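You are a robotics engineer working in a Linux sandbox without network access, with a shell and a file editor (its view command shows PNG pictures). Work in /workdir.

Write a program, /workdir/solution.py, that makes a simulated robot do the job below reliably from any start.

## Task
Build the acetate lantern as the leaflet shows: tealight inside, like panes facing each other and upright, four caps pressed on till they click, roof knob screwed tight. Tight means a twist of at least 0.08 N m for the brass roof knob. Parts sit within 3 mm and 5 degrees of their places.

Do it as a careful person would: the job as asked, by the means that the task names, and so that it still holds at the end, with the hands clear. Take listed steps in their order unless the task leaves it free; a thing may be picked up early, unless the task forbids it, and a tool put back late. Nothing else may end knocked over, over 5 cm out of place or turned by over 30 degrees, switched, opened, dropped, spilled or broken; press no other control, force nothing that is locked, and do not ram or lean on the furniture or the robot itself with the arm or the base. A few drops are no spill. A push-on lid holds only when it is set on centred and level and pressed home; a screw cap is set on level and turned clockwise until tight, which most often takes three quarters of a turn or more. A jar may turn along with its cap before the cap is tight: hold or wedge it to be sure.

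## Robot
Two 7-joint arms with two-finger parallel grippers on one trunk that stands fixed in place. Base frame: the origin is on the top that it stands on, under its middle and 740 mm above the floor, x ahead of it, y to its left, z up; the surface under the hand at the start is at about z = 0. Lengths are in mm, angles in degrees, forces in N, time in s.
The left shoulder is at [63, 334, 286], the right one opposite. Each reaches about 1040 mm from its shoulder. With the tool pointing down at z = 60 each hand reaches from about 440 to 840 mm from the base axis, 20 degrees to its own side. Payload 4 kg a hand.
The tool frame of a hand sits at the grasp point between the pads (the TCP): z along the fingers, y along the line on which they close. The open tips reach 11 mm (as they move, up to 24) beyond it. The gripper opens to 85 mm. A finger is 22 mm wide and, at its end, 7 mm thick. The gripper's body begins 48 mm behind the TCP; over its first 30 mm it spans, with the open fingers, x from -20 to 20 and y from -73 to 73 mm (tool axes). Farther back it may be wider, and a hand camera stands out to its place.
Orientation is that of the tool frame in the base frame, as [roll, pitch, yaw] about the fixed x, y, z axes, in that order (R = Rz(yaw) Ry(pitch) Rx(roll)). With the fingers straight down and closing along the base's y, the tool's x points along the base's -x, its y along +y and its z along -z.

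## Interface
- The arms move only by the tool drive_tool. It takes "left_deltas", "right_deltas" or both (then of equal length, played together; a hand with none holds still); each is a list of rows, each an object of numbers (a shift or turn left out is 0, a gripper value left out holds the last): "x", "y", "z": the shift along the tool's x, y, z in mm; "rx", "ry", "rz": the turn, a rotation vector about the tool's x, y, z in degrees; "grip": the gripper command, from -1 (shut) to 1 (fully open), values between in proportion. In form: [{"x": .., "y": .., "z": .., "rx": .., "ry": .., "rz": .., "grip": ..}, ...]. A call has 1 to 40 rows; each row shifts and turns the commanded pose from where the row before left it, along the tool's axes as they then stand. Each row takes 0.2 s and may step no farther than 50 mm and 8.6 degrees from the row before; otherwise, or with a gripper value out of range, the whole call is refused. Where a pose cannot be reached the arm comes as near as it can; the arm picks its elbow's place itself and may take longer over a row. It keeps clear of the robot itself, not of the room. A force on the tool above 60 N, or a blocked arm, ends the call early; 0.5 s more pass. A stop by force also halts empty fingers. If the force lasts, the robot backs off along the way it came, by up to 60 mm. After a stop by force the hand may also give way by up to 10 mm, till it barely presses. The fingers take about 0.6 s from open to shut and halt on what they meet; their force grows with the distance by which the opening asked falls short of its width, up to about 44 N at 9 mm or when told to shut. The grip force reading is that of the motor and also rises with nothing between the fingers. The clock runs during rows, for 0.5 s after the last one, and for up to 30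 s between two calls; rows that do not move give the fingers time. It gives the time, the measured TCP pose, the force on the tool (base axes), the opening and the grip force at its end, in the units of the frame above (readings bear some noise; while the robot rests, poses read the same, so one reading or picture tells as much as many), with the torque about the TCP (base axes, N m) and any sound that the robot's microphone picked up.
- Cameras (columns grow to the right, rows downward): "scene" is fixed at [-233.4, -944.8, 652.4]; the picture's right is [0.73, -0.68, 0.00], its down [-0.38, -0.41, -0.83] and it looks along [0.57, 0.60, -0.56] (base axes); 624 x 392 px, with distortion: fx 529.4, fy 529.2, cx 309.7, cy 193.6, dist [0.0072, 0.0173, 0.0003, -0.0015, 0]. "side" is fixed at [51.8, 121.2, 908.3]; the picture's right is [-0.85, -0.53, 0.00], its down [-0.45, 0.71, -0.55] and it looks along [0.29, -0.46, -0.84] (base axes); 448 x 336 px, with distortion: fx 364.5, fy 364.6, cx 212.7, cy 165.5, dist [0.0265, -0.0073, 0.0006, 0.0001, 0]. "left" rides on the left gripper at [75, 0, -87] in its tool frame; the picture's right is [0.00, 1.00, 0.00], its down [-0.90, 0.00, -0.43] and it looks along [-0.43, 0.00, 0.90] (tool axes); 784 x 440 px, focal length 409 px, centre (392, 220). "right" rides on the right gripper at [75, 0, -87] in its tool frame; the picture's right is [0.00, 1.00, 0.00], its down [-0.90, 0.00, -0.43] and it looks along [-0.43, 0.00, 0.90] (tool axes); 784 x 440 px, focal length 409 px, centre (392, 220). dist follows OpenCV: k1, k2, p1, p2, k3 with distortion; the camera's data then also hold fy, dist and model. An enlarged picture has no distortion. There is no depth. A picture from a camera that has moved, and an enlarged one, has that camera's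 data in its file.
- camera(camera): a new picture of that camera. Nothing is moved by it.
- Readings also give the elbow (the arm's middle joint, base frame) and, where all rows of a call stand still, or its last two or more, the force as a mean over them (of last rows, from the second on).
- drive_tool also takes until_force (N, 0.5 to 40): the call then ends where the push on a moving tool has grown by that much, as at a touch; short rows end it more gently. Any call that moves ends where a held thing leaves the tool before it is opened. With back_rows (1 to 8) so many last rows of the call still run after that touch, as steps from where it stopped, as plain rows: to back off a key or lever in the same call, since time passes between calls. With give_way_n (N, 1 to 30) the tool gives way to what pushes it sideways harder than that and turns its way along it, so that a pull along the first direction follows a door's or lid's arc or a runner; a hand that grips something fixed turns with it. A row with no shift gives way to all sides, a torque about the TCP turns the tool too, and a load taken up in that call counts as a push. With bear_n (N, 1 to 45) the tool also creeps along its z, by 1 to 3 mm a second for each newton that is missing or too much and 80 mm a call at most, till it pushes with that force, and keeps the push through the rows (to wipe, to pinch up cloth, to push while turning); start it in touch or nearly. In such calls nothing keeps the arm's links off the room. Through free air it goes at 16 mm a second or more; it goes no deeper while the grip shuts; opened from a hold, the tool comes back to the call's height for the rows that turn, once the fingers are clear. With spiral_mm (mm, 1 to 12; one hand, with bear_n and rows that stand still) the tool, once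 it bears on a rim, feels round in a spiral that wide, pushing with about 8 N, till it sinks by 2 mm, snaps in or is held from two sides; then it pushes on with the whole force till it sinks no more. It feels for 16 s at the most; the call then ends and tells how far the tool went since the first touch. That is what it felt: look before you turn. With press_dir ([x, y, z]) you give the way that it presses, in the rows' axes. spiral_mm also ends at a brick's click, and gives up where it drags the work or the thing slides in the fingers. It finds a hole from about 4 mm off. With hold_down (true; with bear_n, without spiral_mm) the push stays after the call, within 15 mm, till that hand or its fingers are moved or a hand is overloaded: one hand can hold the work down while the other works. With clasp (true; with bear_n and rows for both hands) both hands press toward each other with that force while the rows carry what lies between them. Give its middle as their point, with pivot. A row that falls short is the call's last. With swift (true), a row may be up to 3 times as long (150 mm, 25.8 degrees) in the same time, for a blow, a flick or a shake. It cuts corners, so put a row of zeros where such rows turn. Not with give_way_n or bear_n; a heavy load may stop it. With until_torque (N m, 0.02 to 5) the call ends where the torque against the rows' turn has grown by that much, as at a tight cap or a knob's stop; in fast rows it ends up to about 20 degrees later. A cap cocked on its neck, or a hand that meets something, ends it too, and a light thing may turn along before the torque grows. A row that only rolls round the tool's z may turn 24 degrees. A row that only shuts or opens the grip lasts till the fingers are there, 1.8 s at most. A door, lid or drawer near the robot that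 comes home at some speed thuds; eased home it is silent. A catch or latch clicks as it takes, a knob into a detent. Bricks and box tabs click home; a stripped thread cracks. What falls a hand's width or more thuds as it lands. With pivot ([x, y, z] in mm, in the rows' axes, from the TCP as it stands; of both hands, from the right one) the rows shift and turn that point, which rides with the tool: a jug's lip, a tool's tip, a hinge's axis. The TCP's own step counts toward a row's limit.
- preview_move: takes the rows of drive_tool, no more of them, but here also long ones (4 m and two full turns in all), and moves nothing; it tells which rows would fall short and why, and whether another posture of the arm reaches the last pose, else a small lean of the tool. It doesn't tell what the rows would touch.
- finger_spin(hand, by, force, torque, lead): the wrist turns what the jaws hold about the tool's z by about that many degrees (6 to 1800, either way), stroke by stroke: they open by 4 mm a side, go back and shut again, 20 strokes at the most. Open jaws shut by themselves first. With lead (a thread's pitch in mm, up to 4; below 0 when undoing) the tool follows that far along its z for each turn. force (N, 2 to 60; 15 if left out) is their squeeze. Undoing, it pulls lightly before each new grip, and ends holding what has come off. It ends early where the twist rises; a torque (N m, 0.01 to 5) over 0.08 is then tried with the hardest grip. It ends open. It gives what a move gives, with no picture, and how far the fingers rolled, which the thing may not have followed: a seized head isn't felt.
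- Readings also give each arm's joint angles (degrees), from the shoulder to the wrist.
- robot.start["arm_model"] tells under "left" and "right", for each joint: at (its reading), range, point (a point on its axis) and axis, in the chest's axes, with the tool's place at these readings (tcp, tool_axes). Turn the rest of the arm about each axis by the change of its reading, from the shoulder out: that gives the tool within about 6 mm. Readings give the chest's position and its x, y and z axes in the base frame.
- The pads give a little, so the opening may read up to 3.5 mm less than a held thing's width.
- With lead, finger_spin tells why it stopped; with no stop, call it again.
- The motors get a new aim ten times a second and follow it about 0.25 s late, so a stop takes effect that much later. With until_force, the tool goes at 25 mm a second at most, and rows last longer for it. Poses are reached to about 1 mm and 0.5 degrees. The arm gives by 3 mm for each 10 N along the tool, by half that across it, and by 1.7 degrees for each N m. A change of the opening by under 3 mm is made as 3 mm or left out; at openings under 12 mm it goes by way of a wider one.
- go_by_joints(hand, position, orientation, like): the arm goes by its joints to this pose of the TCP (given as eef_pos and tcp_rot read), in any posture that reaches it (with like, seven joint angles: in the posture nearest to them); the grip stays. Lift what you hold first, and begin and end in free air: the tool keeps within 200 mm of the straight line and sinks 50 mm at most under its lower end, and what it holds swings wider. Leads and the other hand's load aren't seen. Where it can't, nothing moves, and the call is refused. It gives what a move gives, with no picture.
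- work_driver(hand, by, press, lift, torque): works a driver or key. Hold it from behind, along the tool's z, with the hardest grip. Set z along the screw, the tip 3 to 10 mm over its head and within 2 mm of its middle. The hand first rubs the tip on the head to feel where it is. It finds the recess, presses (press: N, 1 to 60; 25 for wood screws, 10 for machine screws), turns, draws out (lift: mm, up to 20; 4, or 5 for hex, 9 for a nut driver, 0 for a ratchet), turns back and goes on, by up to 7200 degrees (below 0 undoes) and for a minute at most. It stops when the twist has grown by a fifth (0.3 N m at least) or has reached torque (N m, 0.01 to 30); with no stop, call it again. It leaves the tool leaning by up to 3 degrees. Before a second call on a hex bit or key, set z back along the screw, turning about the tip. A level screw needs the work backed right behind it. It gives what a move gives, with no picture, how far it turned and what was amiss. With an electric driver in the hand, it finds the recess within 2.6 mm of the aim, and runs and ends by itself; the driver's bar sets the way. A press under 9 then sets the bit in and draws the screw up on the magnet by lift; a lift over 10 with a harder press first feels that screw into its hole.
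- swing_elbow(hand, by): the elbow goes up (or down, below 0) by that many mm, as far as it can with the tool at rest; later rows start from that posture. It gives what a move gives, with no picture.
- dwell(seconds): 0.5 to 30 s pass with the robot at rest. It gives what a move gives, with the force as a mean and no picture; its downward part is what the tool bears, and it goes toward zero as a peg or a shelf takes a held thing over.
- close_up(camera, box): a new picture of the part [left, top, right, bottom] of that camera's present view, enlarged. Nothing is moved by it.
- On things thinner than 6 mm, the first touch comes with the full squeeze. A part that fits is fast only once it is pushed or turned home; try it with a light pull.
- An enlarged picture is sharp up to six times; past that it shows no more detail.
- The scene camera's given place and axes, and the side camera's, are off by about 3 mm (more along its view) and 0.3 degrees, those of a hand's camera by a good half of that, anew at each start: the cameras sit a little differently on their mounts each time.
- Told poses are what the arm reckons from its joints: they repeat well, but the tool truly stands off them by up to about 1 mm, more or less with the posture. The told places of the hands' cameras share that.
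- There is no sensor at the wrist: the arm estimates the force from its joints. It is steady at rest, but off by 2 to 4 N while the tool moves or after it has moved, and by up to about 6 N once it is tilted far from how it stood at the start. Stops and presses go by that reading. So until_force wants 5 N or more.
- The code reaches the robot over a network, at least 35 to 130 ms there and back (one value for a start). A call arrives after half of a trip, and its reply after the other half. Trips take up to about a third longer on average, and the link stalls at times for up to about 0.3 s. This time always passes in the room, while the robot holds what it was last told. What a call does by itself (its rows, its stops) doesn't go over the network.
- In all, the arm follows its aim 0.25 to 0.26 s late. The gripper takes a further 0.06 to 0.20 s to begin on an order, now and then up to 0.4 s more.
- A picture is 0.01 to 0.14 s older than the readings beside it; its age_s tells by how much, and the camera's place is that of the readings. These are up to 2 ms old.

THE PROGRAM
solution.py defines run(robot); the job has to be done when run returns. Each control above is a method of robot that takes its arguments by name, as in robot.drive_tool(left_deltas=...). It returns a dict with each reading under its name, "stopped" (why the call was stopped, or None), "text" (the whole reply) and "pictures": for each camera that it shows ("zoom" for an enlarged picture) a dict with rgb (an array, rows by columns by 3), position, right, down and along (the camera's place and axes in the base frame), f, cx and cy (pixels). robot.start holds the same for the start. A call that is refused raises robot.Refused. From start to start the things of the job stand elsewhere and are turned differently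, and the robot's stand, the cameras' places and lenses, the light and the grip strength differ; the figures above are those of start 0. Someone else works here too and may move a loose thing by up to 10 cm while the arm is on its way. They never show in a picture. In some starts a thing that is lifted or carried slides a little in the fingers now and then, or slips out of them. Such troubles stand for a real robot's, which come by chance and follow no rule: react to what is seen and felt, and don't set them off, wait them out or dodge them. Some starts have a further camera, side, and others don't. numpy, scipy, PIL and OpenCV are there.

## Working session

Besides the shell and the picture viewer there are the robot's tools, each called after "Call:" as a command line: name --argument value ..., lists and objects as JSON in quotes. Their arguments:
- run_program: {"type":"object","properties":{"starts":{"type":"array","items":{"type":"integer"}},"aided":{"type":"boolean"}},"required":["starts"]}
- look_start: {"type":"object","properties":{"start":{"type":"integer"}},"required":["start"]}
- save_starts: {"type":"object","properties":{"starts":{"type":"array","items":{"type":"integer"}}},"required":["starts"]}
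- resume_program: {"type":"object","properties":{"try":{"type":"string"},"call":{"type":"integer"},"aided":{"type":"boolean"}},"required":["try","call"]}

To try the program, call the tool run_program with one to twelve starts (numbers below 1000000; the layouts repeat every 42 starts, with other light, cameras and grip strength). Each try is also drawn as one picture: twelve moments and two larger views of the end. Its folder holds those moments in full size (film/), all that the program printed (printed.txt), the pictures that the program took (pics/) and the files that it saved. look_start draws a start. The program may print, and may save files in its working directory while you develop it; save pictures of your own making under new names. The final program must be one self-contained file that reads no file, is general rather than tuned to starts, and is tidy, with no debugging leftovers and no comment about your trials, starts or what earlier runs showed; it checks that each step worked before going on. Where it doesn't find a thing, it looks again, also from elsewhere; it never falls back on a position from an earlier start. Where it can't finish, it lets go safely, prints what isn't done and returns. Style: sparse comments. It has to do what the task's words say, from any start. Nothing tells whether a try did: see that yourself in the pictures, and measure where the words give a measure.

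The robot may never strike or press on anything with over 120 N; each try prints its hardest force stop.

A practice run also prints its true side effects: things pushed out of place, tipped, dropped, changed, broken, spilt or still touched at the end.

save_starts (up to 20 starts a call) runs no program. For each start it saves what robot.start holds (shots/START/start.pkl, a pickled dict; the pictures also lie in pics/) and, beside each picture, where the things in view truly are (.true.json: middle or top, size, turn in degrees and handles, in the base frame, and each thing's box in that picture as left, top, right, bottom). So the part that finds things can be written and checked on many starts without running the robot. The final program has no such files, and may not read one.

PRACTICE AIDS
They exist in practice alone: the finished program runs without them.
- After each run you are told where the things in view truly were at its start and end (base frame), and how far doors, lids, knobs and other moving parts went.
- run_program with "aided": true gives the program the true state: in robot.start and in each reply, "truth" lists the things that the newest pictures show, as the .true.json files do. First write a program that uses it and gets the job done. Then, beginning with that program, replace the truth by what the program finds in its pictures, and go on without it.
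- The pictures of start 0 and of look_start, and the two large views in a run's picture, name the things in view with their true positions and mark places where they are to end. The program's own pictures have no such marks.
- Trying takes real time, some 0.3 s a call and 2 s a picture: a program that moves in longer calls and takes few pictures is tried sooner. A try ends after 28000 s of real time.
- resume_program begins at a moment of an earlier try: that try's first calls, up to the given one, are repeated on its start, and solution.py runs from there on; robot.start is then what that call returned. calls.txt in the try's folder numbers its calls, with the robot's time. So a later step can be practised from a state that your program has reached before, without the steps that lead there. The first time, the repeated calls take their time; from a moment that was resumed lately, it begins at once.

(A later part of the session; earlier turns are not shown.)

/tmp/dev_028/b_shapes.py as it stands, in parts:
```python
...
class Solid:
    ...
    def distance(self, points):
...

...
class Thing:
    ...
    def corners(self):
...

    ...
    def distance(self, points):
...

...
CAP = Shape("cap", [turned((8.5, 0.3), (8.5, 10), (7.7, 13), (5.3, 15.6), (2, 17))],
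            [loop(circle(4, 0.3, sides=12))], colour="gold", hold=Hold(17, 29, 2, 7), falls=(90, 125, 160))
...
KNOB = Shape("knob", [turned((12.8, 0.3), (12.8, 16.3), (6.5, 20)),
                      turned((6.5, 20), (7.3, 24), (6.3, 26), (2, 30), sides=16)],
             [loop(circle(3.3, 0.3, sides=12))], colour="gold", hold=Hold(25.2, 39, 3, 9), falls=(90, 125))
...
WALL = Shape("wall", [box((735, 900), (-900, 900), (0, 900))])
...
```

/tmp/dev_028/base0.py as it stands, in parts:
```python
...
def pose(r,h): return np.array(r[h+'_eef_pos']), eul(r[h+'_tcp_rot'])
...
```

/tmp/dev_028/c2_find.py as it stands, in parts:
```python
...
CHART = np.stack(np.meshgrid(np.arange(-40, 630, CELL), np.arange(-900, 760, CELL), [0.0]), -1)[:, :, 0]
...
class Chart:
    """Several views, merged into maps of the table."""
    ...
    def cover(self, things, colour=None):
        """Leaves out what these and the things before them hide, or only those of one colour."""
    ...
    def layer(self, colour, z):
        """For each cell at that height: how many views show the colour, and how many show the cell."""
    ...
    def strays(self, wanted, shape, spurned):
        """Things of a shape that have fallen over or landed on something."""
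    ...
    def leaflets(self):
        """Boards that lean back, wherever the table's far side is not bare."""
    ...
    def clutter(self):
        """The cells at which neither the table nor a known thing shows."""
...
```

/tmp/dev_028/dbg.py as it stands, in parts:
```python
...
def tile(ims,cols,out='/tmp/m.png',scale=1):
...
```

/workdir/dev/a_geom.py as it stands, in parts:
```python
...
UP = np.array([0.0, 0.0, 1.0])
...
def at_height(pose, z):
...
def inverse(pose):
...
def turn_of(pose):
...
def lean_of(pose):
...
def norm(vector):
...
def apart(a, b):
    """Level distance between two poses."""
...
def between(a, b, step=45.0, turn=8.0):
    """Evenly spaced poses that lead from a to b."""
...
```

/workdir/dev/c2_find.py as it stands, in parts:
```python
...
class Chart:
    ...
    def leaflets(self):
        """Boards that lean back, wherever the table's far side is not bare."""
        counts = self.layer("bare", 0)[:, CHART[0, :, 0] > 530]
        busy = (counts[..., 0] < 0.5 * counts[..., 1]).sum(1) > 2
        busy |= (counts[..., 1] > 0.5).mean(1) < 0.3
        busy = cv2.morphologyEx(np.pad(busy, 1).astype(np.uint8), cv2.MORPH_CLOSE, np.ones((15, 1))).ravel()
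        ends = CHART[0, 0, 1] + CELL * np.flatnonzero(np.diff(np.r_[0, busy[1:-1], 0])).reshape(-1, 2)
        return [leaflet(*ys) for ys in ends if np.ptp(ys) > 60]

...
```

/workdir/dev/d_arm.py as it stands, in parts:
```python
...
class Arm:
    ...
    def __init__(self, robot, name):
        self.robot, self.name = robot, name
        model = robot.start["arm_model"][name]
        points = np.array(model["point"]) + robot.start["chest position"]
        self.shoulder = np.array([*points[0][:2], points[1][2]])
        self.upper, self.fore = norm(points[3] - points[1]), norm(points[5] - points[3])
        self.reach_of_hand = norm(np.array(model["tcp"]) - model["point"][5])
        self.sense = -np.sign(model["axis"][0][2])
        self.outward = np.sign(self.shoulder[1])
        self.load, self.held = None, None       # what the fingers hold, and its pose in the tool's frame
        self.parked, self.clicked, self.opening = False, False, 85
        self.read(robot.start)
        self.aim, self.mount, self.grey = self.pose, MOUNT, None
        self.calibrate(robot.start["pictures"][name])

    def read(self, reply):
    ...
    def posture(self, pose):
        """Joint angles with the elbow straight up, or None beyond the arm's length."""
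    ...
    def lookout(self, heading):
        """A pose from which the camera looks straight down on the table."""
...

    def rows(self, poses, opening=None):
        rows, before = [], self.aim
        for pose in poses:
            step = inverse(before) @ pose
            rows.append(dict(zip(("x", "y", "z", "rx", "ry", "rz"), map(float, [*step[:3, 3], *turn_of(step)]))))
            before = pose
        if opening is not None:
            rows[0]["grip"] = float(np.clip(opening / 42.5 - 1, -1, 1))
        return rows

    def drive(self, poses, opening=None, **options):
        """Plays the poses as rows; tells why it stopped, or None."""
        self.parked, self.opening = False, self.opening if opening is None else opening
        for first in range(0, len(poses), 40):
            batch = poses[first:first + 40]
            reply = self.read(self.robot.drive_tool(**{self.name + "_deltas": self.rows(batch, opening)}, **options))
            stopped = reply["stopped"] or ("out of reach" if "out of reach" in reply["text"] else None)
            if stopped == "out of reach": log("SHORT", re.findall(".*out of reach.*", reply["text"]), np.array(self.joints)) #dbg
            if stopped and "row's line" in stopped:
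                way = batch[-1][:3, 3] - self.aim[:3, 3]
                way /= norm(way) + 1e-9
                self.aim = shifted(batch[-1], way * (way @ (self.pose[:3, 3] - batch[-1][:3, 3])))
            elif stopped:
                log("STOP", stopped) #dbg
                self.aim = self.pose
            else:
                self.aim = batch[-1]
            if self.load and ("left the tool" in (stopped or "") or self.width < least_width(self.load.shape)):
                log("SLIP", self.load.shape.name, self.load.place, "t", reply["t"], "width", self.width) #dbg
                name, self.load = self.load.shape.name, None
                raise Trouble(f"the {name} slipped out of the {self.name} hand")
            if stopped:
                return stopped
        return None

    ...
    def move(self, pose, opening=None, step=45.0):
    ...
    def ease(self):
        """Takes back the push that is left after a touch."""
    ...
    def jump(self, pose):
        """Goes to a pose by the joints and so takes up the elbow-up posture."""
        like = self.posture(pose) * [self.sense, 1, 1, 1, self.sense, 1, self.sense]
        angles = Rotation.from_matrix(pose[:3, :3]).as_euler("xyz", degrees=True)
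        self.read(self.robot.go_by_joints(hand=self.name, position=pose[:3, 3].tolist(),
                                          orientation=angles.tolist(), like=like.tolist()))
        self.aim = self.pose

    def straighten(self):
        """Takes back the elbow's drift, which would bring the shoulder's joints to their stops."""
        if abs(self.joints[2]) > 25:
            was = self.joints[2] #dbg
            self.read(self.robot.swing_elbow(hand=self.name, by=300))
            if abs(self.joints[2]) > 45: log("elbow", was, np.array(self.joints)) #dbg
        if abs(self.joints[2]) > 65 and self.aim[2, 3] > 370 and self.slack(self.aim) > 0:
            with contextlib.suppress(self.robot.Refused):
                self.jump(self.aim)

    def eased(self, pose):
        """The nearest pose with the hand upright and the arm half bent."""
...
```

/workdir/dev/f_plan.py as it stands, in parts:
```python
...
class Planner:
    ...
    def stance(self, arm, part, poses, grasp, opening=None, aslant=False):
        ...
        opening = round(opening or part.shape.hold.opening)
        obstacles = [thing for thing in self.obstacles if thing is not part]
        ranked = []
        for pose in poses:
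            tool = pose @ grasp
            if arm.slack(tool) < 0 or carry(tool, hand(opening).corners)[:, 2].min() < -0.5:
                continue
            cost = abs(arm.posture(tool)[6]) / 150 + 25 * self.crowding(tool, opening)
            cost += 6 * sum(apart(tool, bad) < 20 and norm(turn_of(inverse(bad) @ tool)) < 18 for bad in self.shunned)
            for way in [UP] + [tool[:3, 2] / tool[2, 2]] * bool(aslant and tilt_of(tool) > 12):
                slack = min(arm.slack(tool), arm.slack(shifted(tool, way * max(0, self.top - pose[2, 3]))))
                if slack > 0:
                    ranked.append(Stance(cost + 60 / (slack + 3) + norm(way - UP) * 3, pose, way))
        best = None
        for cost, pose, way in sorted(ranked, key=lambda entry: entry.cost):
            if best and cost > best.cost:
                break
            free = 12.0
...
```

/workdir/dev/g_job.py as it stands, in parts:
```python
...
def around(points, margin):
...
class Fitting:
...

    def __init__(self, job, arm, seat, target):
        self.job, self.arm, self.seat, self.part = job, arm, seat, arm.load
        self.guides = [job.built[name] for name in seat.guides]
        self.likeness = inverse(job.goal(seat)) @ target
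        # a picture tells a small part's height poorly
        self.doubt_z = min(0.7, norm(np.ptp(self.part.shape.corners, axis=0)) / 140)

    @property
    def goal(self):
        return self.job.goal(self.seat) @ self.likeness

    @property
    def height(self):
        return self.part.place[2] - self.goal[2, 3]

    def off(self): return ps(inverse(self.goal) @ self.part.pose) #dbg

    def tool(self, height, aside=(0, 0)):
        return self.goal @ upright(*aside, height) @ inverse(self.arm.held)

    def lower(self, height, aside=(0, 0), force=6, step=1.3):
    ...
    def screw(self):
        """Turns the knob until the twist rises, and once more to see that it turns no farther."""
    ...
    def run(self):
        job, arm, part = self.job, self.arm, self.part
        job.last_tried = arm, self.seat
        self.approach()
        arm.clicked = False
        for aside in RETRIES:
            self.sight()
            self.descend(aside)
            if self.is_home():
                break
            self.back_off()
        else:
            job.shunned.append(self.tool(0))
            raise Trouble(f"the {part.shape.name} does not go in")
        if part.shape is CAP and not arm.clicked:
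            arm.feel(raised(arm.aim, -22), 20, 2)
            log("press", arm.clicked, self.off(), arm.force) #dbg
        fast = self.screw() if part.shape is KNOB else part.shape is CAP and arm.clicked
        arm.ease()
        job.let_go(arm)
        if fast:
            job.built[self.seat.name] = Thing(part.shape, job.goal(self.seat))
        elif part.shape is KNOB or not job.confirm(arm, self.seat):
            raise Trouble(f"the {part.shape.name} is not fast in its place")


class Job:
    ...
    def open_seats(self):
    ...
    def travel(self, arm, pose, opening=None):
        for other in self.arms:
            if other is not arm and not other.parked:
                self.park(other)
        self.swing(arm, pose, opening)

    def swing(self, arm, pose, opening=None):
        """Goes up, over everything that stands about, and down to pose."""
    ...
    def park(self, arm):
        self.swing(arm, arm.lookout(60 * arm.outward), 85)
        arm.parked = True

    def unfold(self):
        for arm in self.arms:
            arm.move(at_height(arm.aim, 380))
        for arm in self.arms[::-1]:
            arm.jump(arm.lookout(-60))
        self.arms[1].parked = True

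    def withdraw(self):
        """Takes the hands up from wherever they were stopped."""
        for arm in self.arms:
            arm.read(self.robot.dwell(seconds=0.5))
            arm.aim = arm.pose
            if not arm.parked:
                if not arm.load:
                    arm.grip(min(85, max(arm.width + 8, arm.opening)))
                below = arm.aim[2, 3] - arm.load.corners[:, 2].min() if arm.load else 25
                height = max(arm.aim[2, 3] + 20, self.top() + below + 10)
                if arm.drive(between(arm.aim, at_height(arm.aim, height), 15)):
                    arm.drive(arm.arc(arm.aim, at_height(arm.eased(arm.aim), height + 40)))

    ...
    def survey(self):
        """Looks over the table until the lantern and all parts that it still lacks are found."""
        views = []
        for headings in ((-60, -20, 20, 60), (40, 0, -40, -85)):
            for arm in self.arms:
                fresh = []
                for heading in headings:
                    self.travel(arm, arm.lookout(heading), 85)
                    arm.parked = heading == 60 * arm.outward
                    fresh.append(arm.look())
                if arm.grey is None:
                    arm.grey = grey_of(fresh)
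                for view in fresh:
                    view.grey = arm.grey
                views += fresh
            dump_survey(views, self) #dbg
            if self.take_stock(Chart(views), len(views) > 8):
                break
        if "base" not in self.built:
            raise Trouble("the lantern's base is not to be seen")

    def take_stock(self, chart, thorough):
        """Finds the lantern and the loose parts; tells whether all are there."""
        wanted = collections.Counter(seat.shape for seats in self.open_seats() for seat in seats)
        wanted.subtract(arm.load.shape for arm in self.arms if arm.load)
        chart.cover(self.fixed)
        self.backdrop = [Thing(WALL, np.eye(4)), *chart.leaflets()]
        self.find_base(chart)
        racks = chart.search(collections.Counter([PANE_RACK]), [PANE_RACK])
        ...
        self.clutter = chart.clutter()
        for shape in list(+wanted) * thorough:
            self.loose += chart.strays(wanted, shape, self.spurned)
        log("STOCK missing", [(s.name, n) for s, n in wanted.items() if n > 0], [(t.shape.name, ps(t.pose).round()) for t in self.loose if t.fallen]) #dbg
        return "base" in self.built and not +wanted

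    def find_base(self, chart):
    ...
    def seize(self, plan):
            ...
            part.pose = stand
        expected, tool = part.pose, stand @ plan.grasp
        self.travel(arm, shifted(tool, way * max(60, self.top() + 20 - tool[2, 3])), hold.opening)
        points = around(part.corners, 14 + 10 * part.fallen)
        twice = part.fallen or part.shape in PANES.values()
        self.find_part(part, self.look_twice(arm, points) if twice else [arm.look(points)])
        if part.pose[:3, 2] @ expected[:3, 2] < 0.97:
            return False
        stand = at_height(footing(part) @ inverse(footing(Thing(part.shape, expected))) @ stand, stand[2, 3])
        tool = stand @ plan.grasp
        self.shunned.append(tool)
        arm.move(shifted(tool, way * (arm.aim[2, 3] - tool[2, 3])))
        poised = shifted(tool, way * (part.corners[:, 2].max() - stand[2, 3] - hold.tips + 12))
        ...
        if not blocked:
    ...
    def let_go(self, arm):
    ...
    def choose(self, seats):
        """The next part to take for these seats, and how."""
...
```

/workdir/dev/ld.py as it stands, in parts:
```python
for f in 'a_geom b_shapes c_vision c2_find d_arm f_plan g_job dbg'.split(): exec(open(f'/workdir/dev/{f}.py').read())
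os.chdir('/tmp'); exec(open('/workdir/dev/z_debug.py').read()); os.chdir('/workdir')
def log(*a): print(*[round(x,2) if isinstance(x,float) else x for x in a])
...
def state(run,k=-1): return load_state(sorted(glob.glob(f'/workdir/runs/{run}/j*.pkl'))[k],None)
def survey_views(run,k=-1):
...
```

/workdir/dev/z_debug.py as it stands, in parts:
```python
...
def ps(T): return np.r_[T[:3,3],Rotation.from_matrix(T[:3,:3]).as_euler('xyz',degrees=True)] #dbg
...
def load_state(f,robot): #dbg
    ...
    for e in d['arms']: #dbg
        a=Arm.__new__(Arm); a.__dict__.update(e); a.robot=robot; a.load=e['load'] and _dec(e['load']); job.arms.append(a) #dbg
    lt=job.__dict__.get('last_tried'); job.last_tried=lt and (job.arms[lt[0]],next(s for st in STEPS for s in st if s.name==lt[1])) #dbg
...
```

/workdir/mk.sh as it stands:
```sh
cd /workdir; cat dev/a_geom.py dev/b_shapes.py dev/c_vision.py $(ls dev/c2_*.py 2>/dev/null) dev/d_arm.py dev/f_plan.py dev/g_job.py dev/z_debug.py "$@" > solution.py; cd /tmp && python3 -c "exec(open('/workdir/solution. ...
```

View /tmp/m.png

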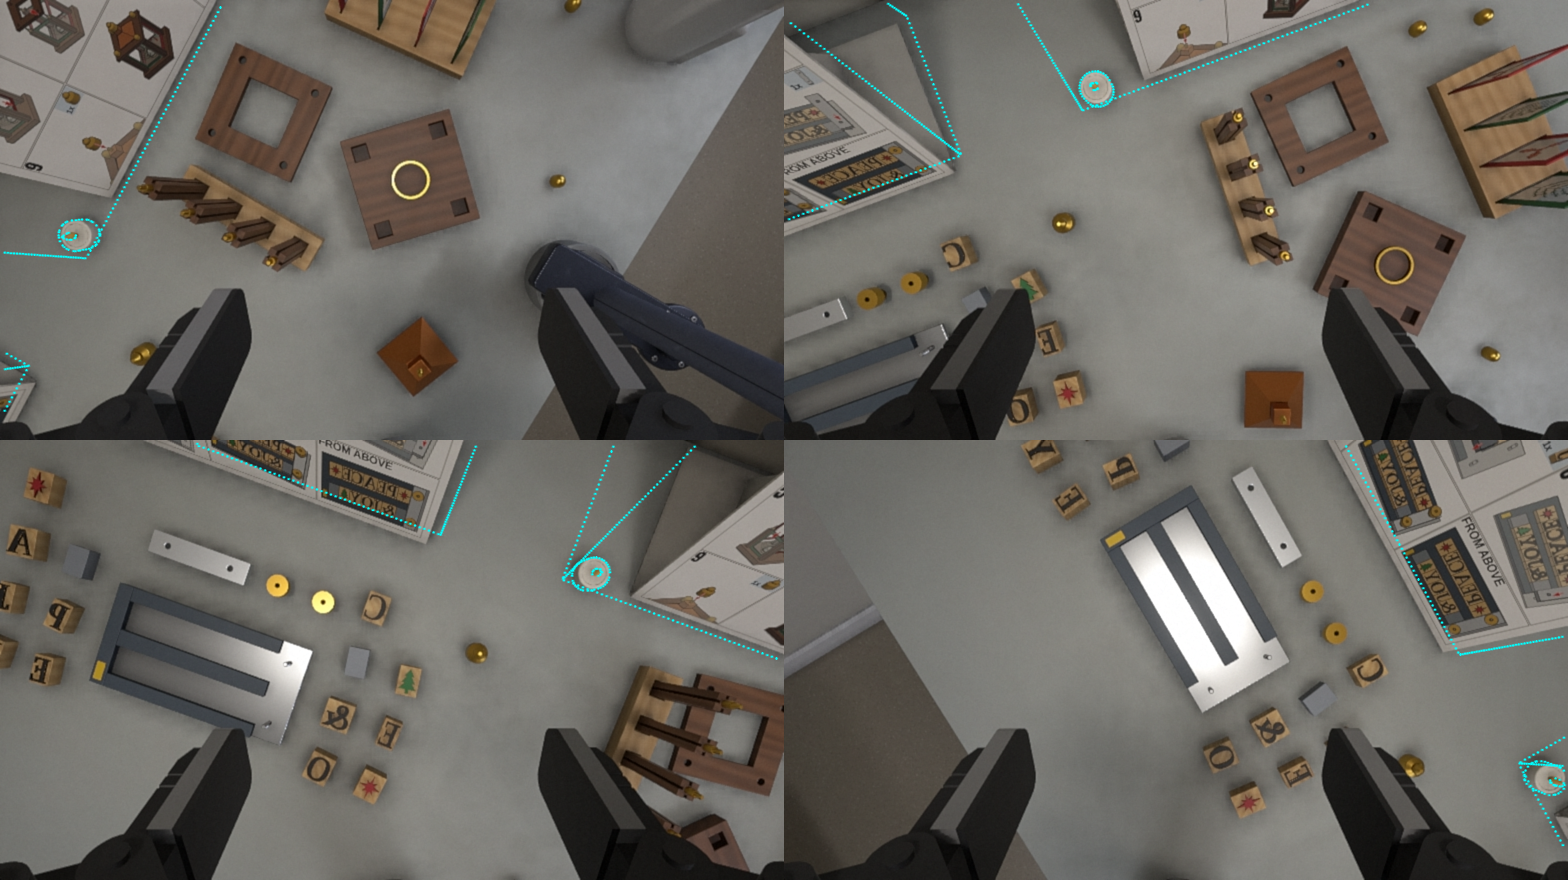

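```bash
cd /workdir; for s in 50 61 62 63; do grep -h "^thumb\|^press" runs/033_start$s/log.txt | cut -c1-90; echo; done; awk '/^== cap/{n++} n==4' runs/033_start62/log.txt | grep -v cand | head -50 | cut -c1-140; ls runs/033_start50/film
```

```text
press False [0.32 0.70 -1.72 -0.00 0.33 -0.05] [-0.30 -3.20 1.10]
thumb 18 True [0.45 0.64 -0.84 0.00 -0.20 0.01] [-0.20 -1.10 0.40]
press False [1.10 -0.26 -2.25 -0.18 0.08 -0.22] [-0.30 -2.90 0.40]
thumb 18 True [0.81 0.38 -0.53 0.04 0.40 -0.42] [-1.10 -1.60 2.40]
press False [0.06 0.03 -3.06 0.10 -0.09 -0.21] [1.10 -1.10 0.40]
thumb 18 False [1.32 0.79 -1.33 0.20 0.50 0.06] [0.40 -0.90 1.00]
thumb 25 False [4.02 0.76 -1.33 -0.10 0.50 0.06] [0.50 -1.20 2.30]
thumb 33 False [5.68 1.32 -1.63 -0.20 0.80 -0.04] [0.20 -1.50 3.10]
press False [1.48 0.07 -2.68 0.19 -0.31 -0.06] [-0.10 -0.50 1.40]
thumb 18 True [1.65 -0.95 -0.73 0.00 0.40 -0.05] [-0.20 -0.10 1.60]

press False [1.12 0.02 -1.81 -0.10 -0.47 0.12] [1.40 0.60 0.80]
thumb 18 True [0.64 -0.53 -0.35 -0.20 0.50 -0.10] [1.80 1.40 2.00]
press False [1.40 0.31 -1.87 -0.00 -0.25 -0.06] [-0.30 0.20 1.20]
thumb 18 True [1.17 -0.23 -0.61 0.10 0.20 -0.01] [1.20 -0.60 2.20]
press False [1.44 0.11 -1.91 0.10 -0.33 -0.31] [0.30 -1.10 1.90]
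thumb 18 False [0.94 -0.14 -3.02 -0.10 0.40 -0.51] [0.80 -0.50 0.70]
thumb 25 False [4.35 0.67 -2.72 0.00 0.40 -0.01] [0.40 -1.10 1.30]
thumb 33 False [6.44 0.67 -2.62 0.00 1.00 -0.01] [0.90 -1.40 1.90]
press False [1.38 -0.94 -1.18 -0.10 -0.33 -0.18] [1.10 -1.10 0.40]
thumb 18 True [1.22 0.18 -1.28 0.00 0.30 -0.00] [0.30 -0.80 1.60]

press False [-0.14 0.38 -1.00 -0.09 0.15 0.05] [0.30 2.30 -0.50]
thumb 18 True [0.92 0.83 -0.00 -0.09 0.10 0.05] [-0.40 2.30 -0.50]
press False [2.14 -0.05 -2.13 0.10 -0.15 -0.21] [0.10 1.70 2.00]
thumb 18 True [1.97 0.09 -0.47 -0.10 0.20 -0.05] [-1.40 0.40 2.90]
press False [1.16 -0.47 -3.03 -0.29 -0.20 0.03] [-0.30 2.70 -0.90]
thumb 18 True [1.76 0.56 -0.83 0.30 0.40 0.02] [-0.20 2.00 1.10]
press False [0.85 0.15 -3.33 0.10 -0.46 -0.25] [-1.30 1.50 1.60]
thumb 18 True [2.15 0.32 0.09 0.10 0.40 -0.05] [-0.30 1.50 0.90]

press False [-0.12 -0.16 -2.46 -0.28 -0.03 0.19] [-1.60 -0.40 2.30]
thumb 18 False [0.25 1.01 -1.41 -0.10 0.20 -0.35] [-0.90 0.60 3.00]
thumb 25 False [0.63 1.17 -1.41 -0.20 0.10 0.25] [0.20 2.40 4.80]
thumb 33 False [2.08 5.02 -1.61 -1.10 0.30 -0.15] [-1.90 1.50 4.10]
press False [0.31 -1.39 -3.29 -0.20 -0.38 0.11] [-0.40 3.60 3.80]
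thumb 18 False [1.19 3.35 -1.67 -0.80 0.00 0.18] [-1.60 1.80 2.20]
thumb 25 False [1.82 4.93 -1.77 -0.90 0.10 0.18] [0.80 2.00 2.70]
thumb 33 False [2.19 5.17 -1.87 -1.10 0.20 0.18] [0.00 1.70 3.70]
press False [1.35 0.48 0.27 -0.00 -0.38 -0.24] [1.00 -2.00 1.00]
thumb 18 True [1.36 0.17 -2.74 -0.20 0.40 -0.38] [0.00 -0.50 1.40]

== cap 4 right 8 7.10 [0.00 0.00 1.00] t 669.50
  133 take cap 0.99 0.93 [-0.55 0.32 -1.08 -0.00 0.00 -0.00] [1.27]
grip 16.90 err [0.23 0.04 -0.68 0.20 -0.10 -0.00] [0.30 0.60 -2.00] t 684.90
  134 lantern base 0.72 [-0.58 -1.04 0.54 -0.00 0.00 -0.15]
  135 guide post 0.98 [0.45 -0.91 0.00 -0.16 -0.03 -0.24]
lower 16.60 False [0.34 0.63 16.58 -0.20 0.10 -0.04] [0.30 0.80 -1.00]
  136 load cap 0.86 [-1.08 -0.04 -0.14 0.00 0.09 -0.00] [0.86 -0.05 0.24 0.20 0.18] t 695.60
  137 near post 0.95 [0.52 -0.42 0.00 -0.00 0.00 0.06]
sight [-1.31 0.35 16.44 -0.20 0.09 -0.10]
lower 10.60 False [0.15 0.13 10.04 -0.20 0.09 0.00] [0.00 1.30 -2.40]
lower 2.60 True [0.18 0.04 7.34 -0.20 0.09 -0.10] [0.00 1.50 -1.30]
  138 load cap 0.86 [0.13 0.04 -0.02 -0.00 0.06 0.00] [0.86 -0.07 0.20 0.15 0.19] t 700.90
  139 near post 0.95 [0.11 -0.59 -0.00 -0.00 0.00 0.08]
sight [-0.34 0.25 14.48 -0.20 0.15 -0.17]
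lower 10.60 False [-0.28 0.38 10.68 -0.20 0.15 -0.17] [-1.00 1.40 -1.60]
lower 2.60 True [0.21 0.13 7.37 0.29 -0.05 -0.14] [-0.50 1.20 -0.90]
  140 load cap 0.83 [0.15 -0.02 -0.02 0.01 0.07 -0.00] [0.83 -0.05 -0.05 0.32 0.16] t 706.80
  141 near post 0.94 [-0.03 0.14 0.00 -0.00 0.00 0.08]
sight [-0.71 0.48 14.48 0.30 0.02 -0.22]
lower 10.60 False [-0.24 0.31 9.98 0.30 0.02 0.28] [0.00 0.50 -2.10]
lower 2.60 True [1.47 0.28 7.48 0.30 0.02 0.28] [0.20 1.00 -0.70]
  142 load cap 0.78 [0.06 0.02 -0.02 -0.00 0.02 -0.00] [0.78 -0.08 0.24 0.15 0.16] t 712.00
  143 near post 0.99 [0.01 0.31 0.00 -0.00 0.00 0.06]
sight [1.17 0.31 14.79 -0.20 0.14 0.19]
lower 10.60 False [-0.43 -0.26 10.69 -0.20 0.14 0.19] [0.30 0.90 -1.40]
lower 2.60 False [-0.82 0.07 2.98 0.30 0.04 -0.28] [-0.40 0.80 -1.30]
lower -6 True [-0.26 0.22 0.98 0.20 0.04 -0.27] [-1.30 0.90 -0.70]
press False [0.85 0.15 -3.33 0.10 -0.46 -0.25] [-1.30 1.50 1.60]
  145 lantern base 0.50 [-0.08 -0.65 0.08 -0.00 -0.00 0.15]
  147 check cap 0.69 0.93 [-0.79 1.71 1.07] [0.69 0.64 0.13]
HEARD heard: snap t 732.40
thumb 18 True [2.15 0.32 0.09 0.10 0.40 -0.05] [-0.30 1.50 0.90]
state 734.50
== roof right 8 7.20 [0.00 0.00 1.00] t 734.50
  148 take roof 0.90 0.95 [0.15 -0.91 -0.65 -0.00 0.00 -0.19] [1.19]
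grip 20.20 err [-0.14 0.09 0.08 -0.11 -0.20 -0.10] [-0.40 1.40 -2.00] t 748.10
  149 lantern base 0.81 [1.04 -0.65 -0.63 0.00 0.00 -0.04]
  150 guide top frame 0.95 [0.04 -0.01 0.00 0.03 0.02 0.00]
lower 16 False [0.64 -0.30 15.73 -0.10 -0.00 0.06] [0.50 0.60 -1.70]
  151 load roof 0.94 [0.06 0.03 0.88 0.02 -0.14 0.12] [0.94] t 759.20
  152 near top frame 0.98 [0.14 0.01 0.00 -0.00 -0.00 0.01]
sight [1.02 -0.21 16.81 0.02 -0.24 0.15]
lower 10 False [1.10 -0.09 9.01 -0.08 -0.14 0.17] [-0.10 0.90 -1.20]
lower 2 False [-0.08 -0.02 1.42 -0.07 0.16 -0.13] [-0.40 0.90 -1.90]
lower -6 True [0.72 0.18 1.12 -0.08 0.06 -0.13] [-1.00 1.20 -0.70]
  154 lantern base 0.78 [-0.19 0.11 0.20 0.00 0.00 -0.02]
  156 check roof 0.96 0.87 [0.19 -0.78 0.76] [0.96 0.91 0.90]
state 771.60
== knob right 0 9.30 [0.00 0.00 1.00] t 771.60
  157 take knob 0.90 0.91 [0.19 -0.59 -0.48 -0.00 0.00 -0.00] [1.17]
00_0s.png
01_39s.png
02_89s.png
03_130s.png
04_186s.png
05_232s.png
06_322s.png
07_402s.png
08_555s.png
09_762s.png
10_873s.png
11_1009s.png
```

View /workdir/runs/033_start64/film.png

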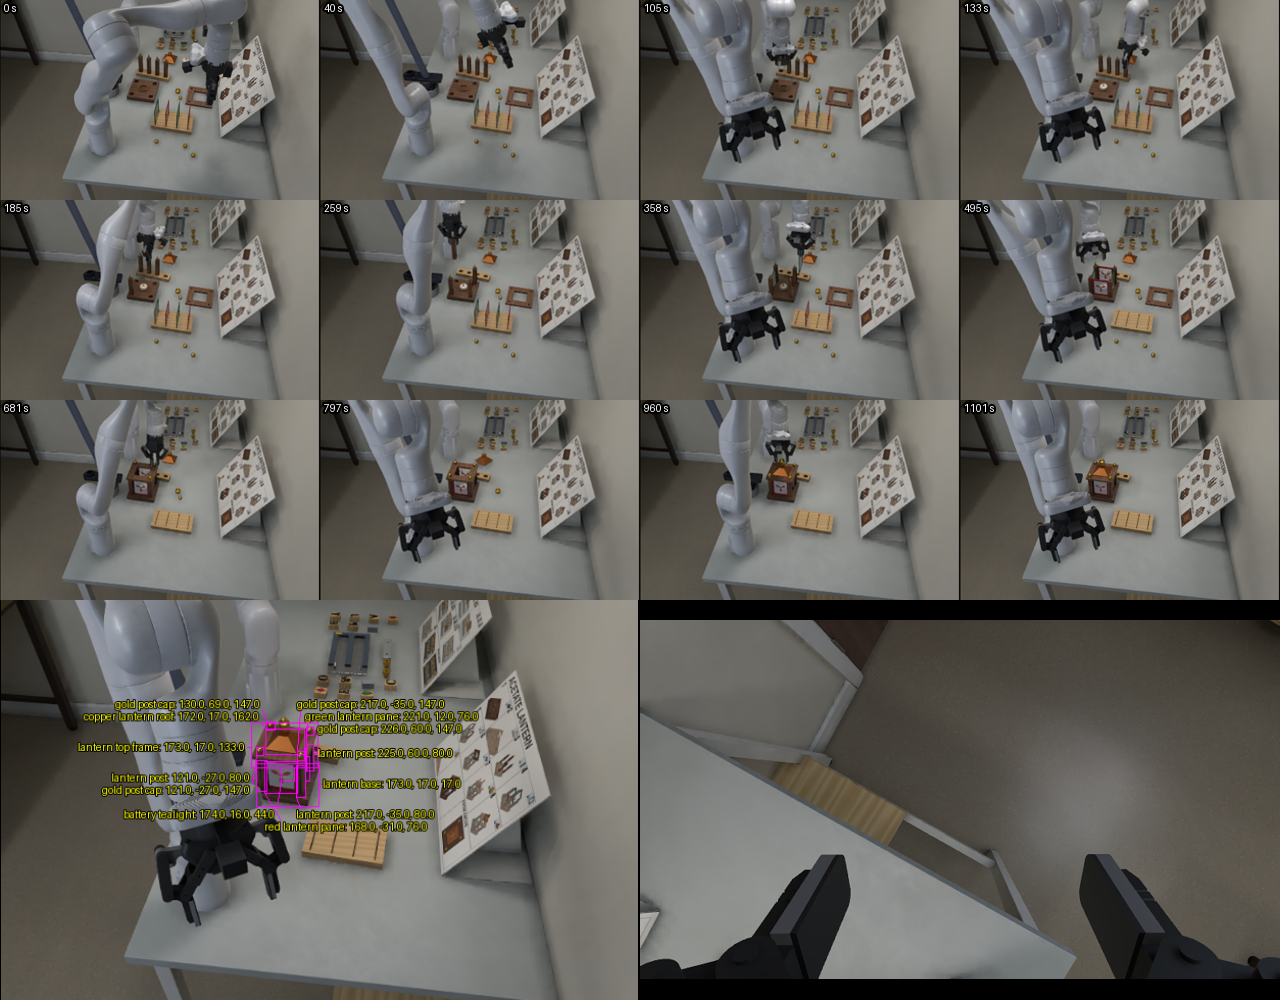

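```bash
cd /workdir; for s in 50 61 63; do grep -v cand runs/033_start$s/log.txt | grep -B9 -A2 "^thumb 18 False" | cut -c1-120; echo; done; grep -h HEARD runs/033*/log.txt | awk '{$NF="";$(NF-1)=""; print}' | sort | uniq -c; for r in runs/033*; do echo $r $(grep -c "HEARD.*snap" $r/log.txt) $(grep -c "== cap" $r/log.txt); done
```

```text
  138 near post 0.95 [-0.07 -0.43 0.00 0.00 -0.00 -0.01]
sight [-1.20 0.06 16.46 0.19 0.21 0.06]
lower 10.60 False [-0.13 -0.64 10.56 0.19 0.21 0.06] [-0.60 -2.60 -0.50]
lower 2.60 False [-0.36 -0.36 2.46 0.19 0.21 0.06] [-0.40 -2.40 -2.40]
lower -6 True [0.46 -0.49 0.86 0.19 0.21 0.06] [-0.60 -2.50 -1.70]
press False [0.06 0.03 -3.06 0.10 -0.09 -0.21] [1.10 -1.10 0.40]
HEARD heard: snap t 661.60
  140 lantern base 0.75 [-0.11 -0.01 0.37 0.00 -0.00 0.10]
  142 check cap 0.76 0.96 [0.06 -0.78 1.51] [0.76 0.71 0.09]
thumb 18 False [1.32 0.79 -1.33 0.20 0.50 0.06] [0.40 -0.90 1.00]
thumb 25 False [4.02 0.76 -1.33 -0.10 0.50 0.06] [0.50 -1.20 2.30]
MISS right [3.07 0.14 0.57 -0.10 0.50 0.06] [-22.80 0.90 -11.80 130.20 0.40 48.30 5.80]

  126 near post 0.93 [0.03 0.32 0.00 -0.00 0.00 -0.02]
sight [-0.31 -0.11 16.89 0.00 0.17 0.09]
lower 10.60 False [-0.29 -0.01 10.29 0.00 0.17 0.09] [0.40 -0.80 -1.00]
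lower 2.60 False [0.00 -0.10 2.49 0.00 0.17 0.09] [0.80 -1.40 -1.80]
lower -6 True [0.63 -0.08 1.09 0.00 0.17 0.09] [0.90 -1.30 -0.90]
press False [1.44 0.11 -1.91 0.10 -0.33 -0.31] [0.30 -1.10 1.90]
HEARD heard: snap t 653.00
  128 lantern base 0.69 [0.24 -0.15 0.17 0.00 0.00 -0.14]
  130 check cap 0.78 0.90 [0.27 -1.46 2.37] [0.78 0.72 0.08]
thumb 18 False [0.94 -0.14 -3.02 -0.10 0.40 -0.51] [0.80 -0.50 0.70]
thumb 25 False [4.35 0.67 -2.72 0.00 0.40 -0.01] [0.40 -1.10 1.30]
MISS left [3.19 0.01 0.68 -0.00 0.50 -0.01] [60.60 20.60 -19.50 106.10 8.50 54.20 -10.50]

  112 near post 0.94 [0.08 -0.58 -0.00 0.00 0.00 0.00]
sight [-1.43 0.37 16.25 -0.00 0.07 0.18]
lower 10.60 False [-0.20 -0.21 10.45 -0.00 0.07 0.18] [-1.20 -0.80 1.00]
lower 2.60 False [-0.43 -0.38 3.05 -0.00 0.07 0.18] [-2.00 -0.50 0.80]
lower -6 True [-0.06 -0.64 1.25 -0.00 0.07 0.18] [-2.00 -0.50 2.40]
press False [-0.12 -0.16 -2.46 -0.28 -0.03 0.19] [-1.60 -0.40 2.30]
HEARD heard: snap t 557.50
  114 lantern base 0.70 [0.38 -0.86 1.01 0.00 0.00 0.32]
  116 check cap 0.70 0.93 [-0.35 -0.87 1.24] [0.70 0.65 0.13]
thumb 18 False [0.25 1.01 -1.41 -0.10 0.20 -0.35] [-0.90 0.60 3.00]
thumb 25 False [0.63 1.17 -1.41 -0.20 0.10 0.25] [0.20 2.40 4.80]
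thumb 33 False [2.08 5.02 -1.61 -1.10 0.30 -0.15] [-1.90 1.50 4.10]
--
  125 near post 0.00 [0.00 0.00 0.00 0.00 0.00 -0.00]
sight [-0.67 0.05 16.30 0.09 0.22 0.09]
lower 10.60 False [-0.46 0.13 10.30 0.09 0.22 0.09] [0.90 3.40 0.20]
lower 2.60 False [-0.17 0.27 2.11 -0.00 -0.28 0.06] [0.60 3.40 1.00]
lower -6 True [-0.12 -0.14 0.21 -0.00 -0.28 0.06] [0.90 2.60 2.50]
press False [0.31 -1.39 -3.29 -0.20 -0.38 0.11] [-0.40 3.60 3.80]
HEARD heard: snap t 627.70
  127 lantern base 0.55 [0.52 -0.12 0.61 -0.00 0.00 0.05]
  129 check cap 0.85 0.90 [-0.85 -0.80 1.33] [0.85 0.80 0.27]
thumb 18 False [1.19 3.35 -1.67 -0.80 0.00 0.18] [-1.60 1.80 2.20]
thumb 25 False [1.82 4.93 -1.77 -0.90 0.10 0.18] [0.80 2.00 2.70]
MISS left [1.62 4.00 0.93 -0.80 0.10 0.18] [77.20 27.10 17.20 94.70 -9.30 58.80 -63.30]

     31 HEARD heard: snap  
      1 HEARD heard: thud  
runs/033_start50 4 4
runs/033_start52 0 0
runs/033_start53 0 0
runs/033_start54 4 4
runs/033_start55 4 4
runs/033_start56 0 0
runs/033_start60 0 0
runs/033_start61 4 4
runs/033_start62 4 4
runs/033_start63 3 8
runs/033_start64 4 4
runs/033_start67 4 5
```

```bash
cd /workdir; cat > dev/sub.py <<'E'
def sub(f,a,b):
    s=open(f).read(); assert s.count(a)==1,(f,a,s.count(a)); open(f,'w').write(s.replace(a,b))
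A='dev/a_geom.py'; B='dev/b_shapes.py'; C='dev/c_vision.py'; C2='dev/c2_find.py'; D='dev/d_arm.py'; G='dev/g_job.py'; F='dev/f_plan.py'; Z='dev/z_debug.py'
E
python3 - <<'E'
exec(open('dev/sub.py').read())
sub(D,'''    def rows(self, poses''','''    @property
    def rest(self):
        """A pose in which the whole arm leans away from the other one."""
        return self.around(72 * self.outward, 390, 400)

    def rows(self, poses''')
sub(G,"self.swing(arm, arm.lookout(60 * arm.outward), 85)","self.swing(arm, arm.rest, 85)")
sub(G,'''            arm.move(at_height(arm.aim, 380))
        for arm in self.arms[::-1]:
            arm.jump(arm.lookout(-60))
        self.arms[1].parked = True
''','''            arm.drive(between(arm.aim, at_height(arm.aim, 380)))
        for arm in self.arms[::-1]:
            arm.jump(arm.rest if arm.outward < 0 else arm.lookout(-60))
''')
sub(D,'''        self.read(self.robot.go_by_joints(hand=self.name, position=pose[:3, 3].tolist(),
                                          orientation=angles.tolist(), like=like.tolist()))
''','''        with contextlib.suppress(self.robot.Refused):
            self.read(self.robot.go_by_joints(hand=self.name, position=pose[:3, 3].tolist(),
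                                              orientation=angles.tolist(), like=like.tolist()))
''')
sub(D,'''            with contextlib.suppress(self.robot.Refused):
                self.jump(self.aim)
''','''            self.jump(self.aim)
''')
sub(D,'''        self.parked, self.clicked, self.opening = False, False, 85
''','''        self.clicked, self.opening = False, 85
''')
sub(D,"        self.parked, self.opening = False, self.opening if opening is None else opening\n","        self.opening = self.opening if opening is None else opening\n")
sub(D,'''    def rows(self, poses''','''    @property
    def parked(self):
        return norm((self.aim - self.rest)[:3, 3]) < 25

    def rows(self, poses''')
sub(G,'''        self.swing(arm, arm.rest, 85)
        arm.parked = True
''','''        if not arm.parked:
            self.swing(arm, arm.rest, 85)
''')
sub(G,"            if other is not arm and not other.parked:\n","            if other is not arm:\n")
sub(G,"                    arm.parked = heading == 60 * arm.outward\n","")
sub(G,"        self.backdrop = [Thing(WALL, np.eye(4)), *chart.leaflets()]\n","")
sub(G,'''            self.loose += chart.strays(wanted, shape, self.spurned)
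''','''            self.loose += chart.strays(wanted, shape, self.spurned)
        chart.cover([])
        self.backdrop = [Thing(WALL, np.eye(4)), *chart.leaflets()]
''')
sub(G,'''        fast = self.screw() if part.shape is KNOB else part.shape is CAP and arm.clicked
        arm.ease()
        job.let_go(arm)
        if fast:
''','''        tight = part.shape is KNOB and self.screw()
        arm.ease()
        job.let_go(arm)
        job.shunned.pop()
        if tight or part.shape is CAP and arm.clicked:
''')
sub(G,'''        job.last_tried = arm, self.seat
''','''        job.last_tried = arm, self.seat
        job.shunned.append((arm.name, self.tool(0)))
''')
sub(G,"            job.shunned.append(self.tool(0))\n","")
sub(G,'''        expected, tool = part.pose, stand @ plan.grasp
''','''        expected, tool = part.pose, stand @ plan.grasp
        self.shunned.append((arm.name, tool))
''')
sub(G,'''        if part.pose[:3, 2] @ expected[:3, 2] < 0.97:
            return False
''','''        if part.pose[:3, 2] @ expected[:3, 2] < 0.97:
            self.shunned.pop()
            return False
''')
sub(G,"        self.shunned.append(tool)\n","")
sub(F,"            cost += 6 * sum(apart(tool, bad) < 20 and norm(turn_of(inverse(bad) @ tool)) < 18 for bad in self.shunned)\n",
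"""            cost += sum(3 + 4 * (norm(turn_of(inverse(bad) @ tool)) < 18) for name, bad in self.shunned
                        if name == arm.name and apart(tool, bad) < 25)
""")
sub(Z,"a.__dict__.update(e);","a.__dict__.update({k:v for k,v in e.items() if k!='parked'});")
E
sh mk.sh; cat > /tmp/t.py <<'E'
exec(open('/workdir/dev/ld.py').read())
job=state('033_start52'); V,d=survey_views('033_start52')
def log(*a): pass
job.take_stock(Chart(V),False)
print([(t.shape.name,ps(t.pose)[[0,1,5]].round(),np.ptp(t.corners[:,1])) for t in job.backdrop])
p=job.choose(job.open_seats()[0]); print(p.cost,p.arm.name,lean_of(p.grasp))
for a in job.arms: print(ps(a.rest),a.posture(a.rest))
E
python3 /tmp/t.py
```

```text
[('wall', array([0., 0., 0.]), np.float64(1800.0)), ('leaflet', array([ 600., -693.,    0.]), np.float64(414.0)), ('leaflet', array([600.,  22.,   0.]), np.float64(516.0)), ('leaflet', array([600., 601.,   0.]), np.float64(318.0))]Traceback (most recent call last):
  File "/tmp/t.py", line 6, in <module>
    p=job.choose(job.open_seats()[0]); print(p.cost,p.arm.name,lean_of(p.grasp))
  File "<string>", line 554, in choose
Trouble: the tealight is out of reach
```

```bash
cd /workdir; cat > /tmp/t.py <<'E'
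exec(open('/workdir/dev/ld.py').read())
def log(*a): pass
ims=[]
for run in ['033_start52','033_start50','033_start63','033_start54']:
    job=state(run,0); V,d=survey_views(run,0)
    ch=Chart(V); job.take_stock(ch,False)
    c=ch.layer('bare',0); r=c[...,0]/(c[...,1]+1e-3)
    im=np.dstack([r*255,r*255,np.where(c[...,1]<0.5,255,r*255)]).astype(np.uint8)[:,220:]
    im=im.transpose(1,0,2)[::-1,::-1].copy()
    for t in job.backdrop[1:]:
        for y in (t.corners[:,1].min(),t.corners[:,1].max()):
            u=int(im.shape[1]-1-(y+900)/2); cv2.line(im,(u,0),(u,45),(0,255,0),1)
    ims.append(im)
tile(ims,1,scale=1.8)
E
python3 /tmp/t.py
```

```text
(no output)
```

View /tmp/m.png

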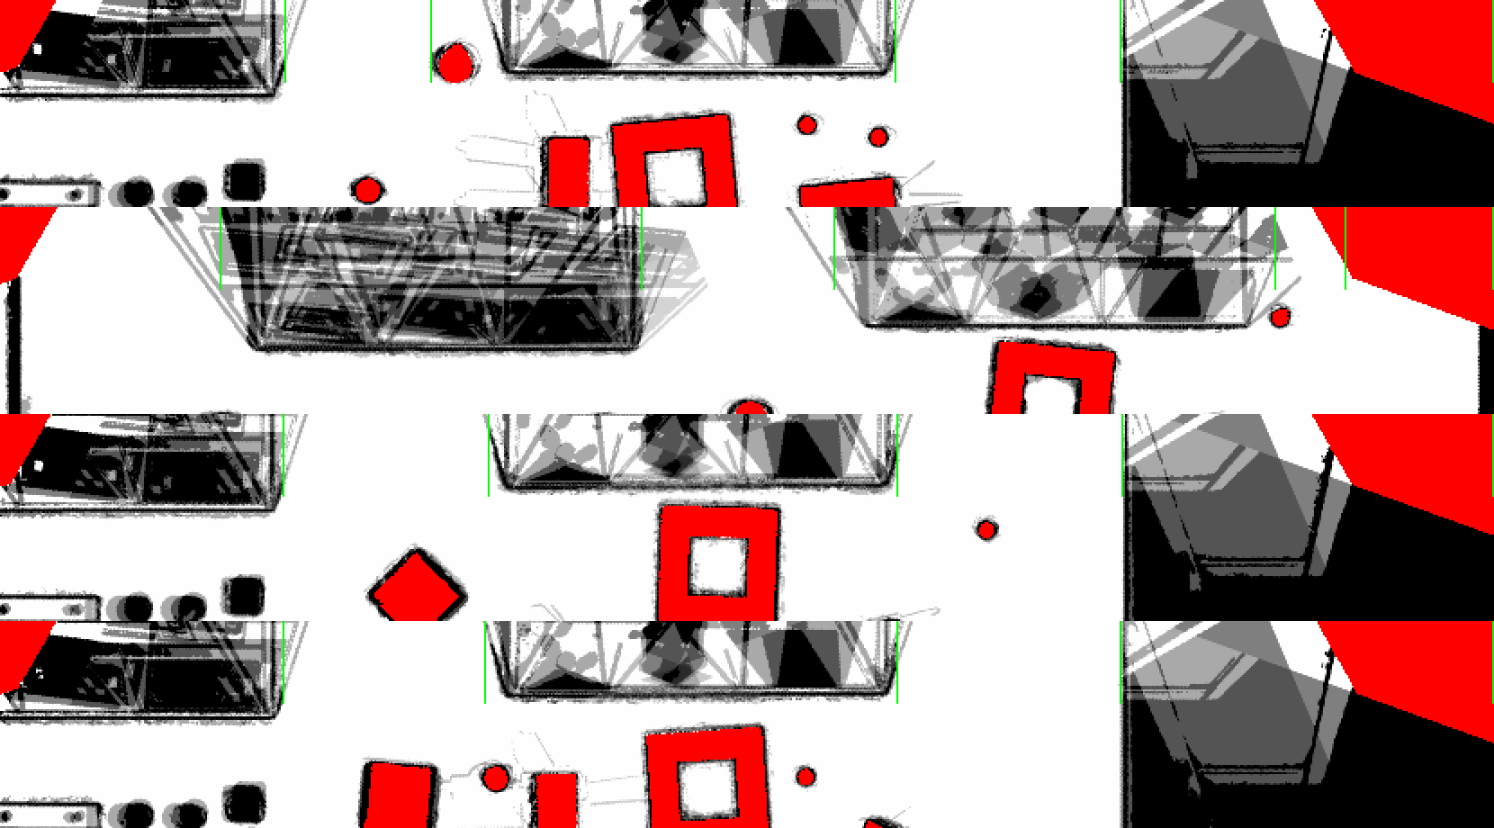

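```bash
cd /workdir; python3 - <<'E'
exec(open('dev/sub.py').read())
sub(C2,'''        counts = self.layer("bare", 0)[:, CHART[0, :, 0] > 530]
        busy = (counts[..., 0] < 0.5 * counts[..., 1]).sum(1) > 2
        busy |= (counts[..., 1] > 0.5).mean(1) < 0.3
''','''        busy = self.clutter()[:, CHART[0, :, 0] > 530].sum(1) > 2
''')
E
sh mk.sh; cat > /tmp/t.py <<'E'
exec(open('/workdir/dev/ld.py').read())
def log(*a): pass
for run in ['033_start52','033_start50','033_start63','033_start54','033_start55','033_start61','033_start62','033_start64','033_start67','031_start0','031_start3','031_start30']:
    job=state(run,0); V,d=survey_views(run,0)
    old=[(round(t.corners[:,1].min()),round(t.corners[:,1].max())) for t in job.backdrop[1:]]
    ch=Chart(V); job.take_stock(ch,False)
    print(run,old,[(round(t.corners[:,1].min()),round(t.corners[:,1].max())) for t in job.backdrop[1:]],flush=True)
    if run.endswith('52'): p=job.choose(job.open_seats()[0]); print(p.cost,p.arm.name,lean_of(p.grasp))
for a in job.arms: print(ps(a.rest),a.posture(a.rest))
E
python3 /tmp/t.py
```

```text
033_start52 [(-900, -486), (-236, 280), (442, 760)] [(-900, -488), (-236, 212), (444, 760)]
6.369572600558291 left 8.0
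033_start50 [(-900, -736), (-658, -168), (46, 514)] [(-900, -700), (-632, -168), (46, 514), (698, 760)]
033_start63 [(-900, -488), (-238, 216), (444, 760)] [(-900, -488), (-238, -64), (-26, 216), (444, 760)]
033_start54 [(-900, -486), (-238, 220), (444, 760)] [(-900, -488), (-238, 214), (444, 760)]
033_start55 [(-900, -732), (-684, -536), (-280, 180), (384, 760)] [(-900, -536), (-278, 180), (384, 760)]
033_start61 [(-900, -486), (-134, 314), (444, 760)] [(-900, -486), (-134, 4), (36, 314), (444, 760)]
033_start62 [(-900, -736), (-682, -232), (44, 502)] [(-900, -238), (44, 500)]
033_start64 [(-900, -486), (-242, 212), (446, 760)] [(-900, -486), (-242, 212), (446, 760)]
033_start67 [(-900, -486), (-236, 212), (442, 760)] [(-900, -486), (-234, -60), (-26, 212), (442, 760)]
031_start0 [(-900, -732), (-614, -170), (82, 548)] [(-900, -696), (-614, -170), (88, 548)]
031_start3 [(-900, -486), (-238, 218), (442, 760)] [(-900, -486), (-236, 218), (442, 760)]
031_start30 [(-900, -738), (-584, -142), (84, 552)] [(-900, -702), (-582, -142), (84, 552)]
[180.42 700.91 400.   180.     0.    72.  ] [-72.    10.38   0.    77.83   0.    91.79   0.  ]
[ 180.42 -700.91  400.    180.      0.    -72.  ] [72.   10.37  0.   77.86  0.   91.77  0.  ]
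```

```bash
cd /workdir; python3 - <<'E'
exec(open('dev/sub.py').read())
sub(C2,'''        busy = self.clutter()[:, CHART[0, :, 0] > 530].sum(1) > 2
''','''        far = CHART[0, :, 0] > 530
        counts = self.layer("bare", 0)[:, far]
        unknown = counts[..., 0] < 0.5 * counts[..., 1]
        for thing in self.known:
            unknown &= thing.distance(CHART[:, far] + UP * 8) > 12
        busy = (unknown.sum(1) > 2) | ((counts[..., 1] > 0.5).mean(1) < 0.3)
''')
E
sh mk.sh; python3 /tmp/t.py
```

```text
033_start52 [(-900, -486), (-236, 280), (442, 760)] [(-900, -486), (-236, 212), (442, 760)]
6.369572600558291 left 8.0
033_start50 [(-900, -736), (-658, -168), (46, 514)] [(-900, -736), (-658, -168), (46, 514)]
033_start63 [(-900, -488), (-238, 216), (444, 760)] [(-900, -488), (-238, 216), (444, 760)]
033_start54 [(-900, -486), (-238, 220), (444, 760)] [(-900, -486), (-238, 220), (444, 760)]
033_start55 [(-900, -732), (-684, -536), (-280, 180), (384, 760)] [(-900, -732), (-684, -536), (-280, 180), (384, 760)]
033_start61 [(-900, -486), (-134, 314), (444, 760)] [(-900, -486), (-134, 314), (444, 760)]
033_start62 [(-900, -736), (-682, -232), (44, 502)] [(-900, -736), (-682, -232), (44, 502)]
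033_start64 [(-900, -486), (-242, 212), (446, 760)] [(-900, -486), (-242, 212), (446, 760)]
033_start67 [(-900, -486), (-236, 212), (442, 760)] [(-900, -486), (-236, 212), (442, 760)]
031_start0 [(-900, -732), (-614, -170), (82, 548)] [(-900, -732), (-614, -170), (82, 548)]
031_start3 [(-900, -486), (-238, 218), (442, 760)] [(-900, -486), (-238, 218), (442, 760)]
031_start30 [(-900, -738), (-584, -142), (84, 552)] [(-900, -738), (-584, -142), (84, 552)]
[180.42 700.91 400.   180.     0.    72.  ] [-72.    10.38   0.    77.83   0.    91.79   0.  ]
[ 180.42 -700.91  400.    180.      0.    -72.  ] [72.   10.37  0.   77.86  0.   91.77  0.  ]
```

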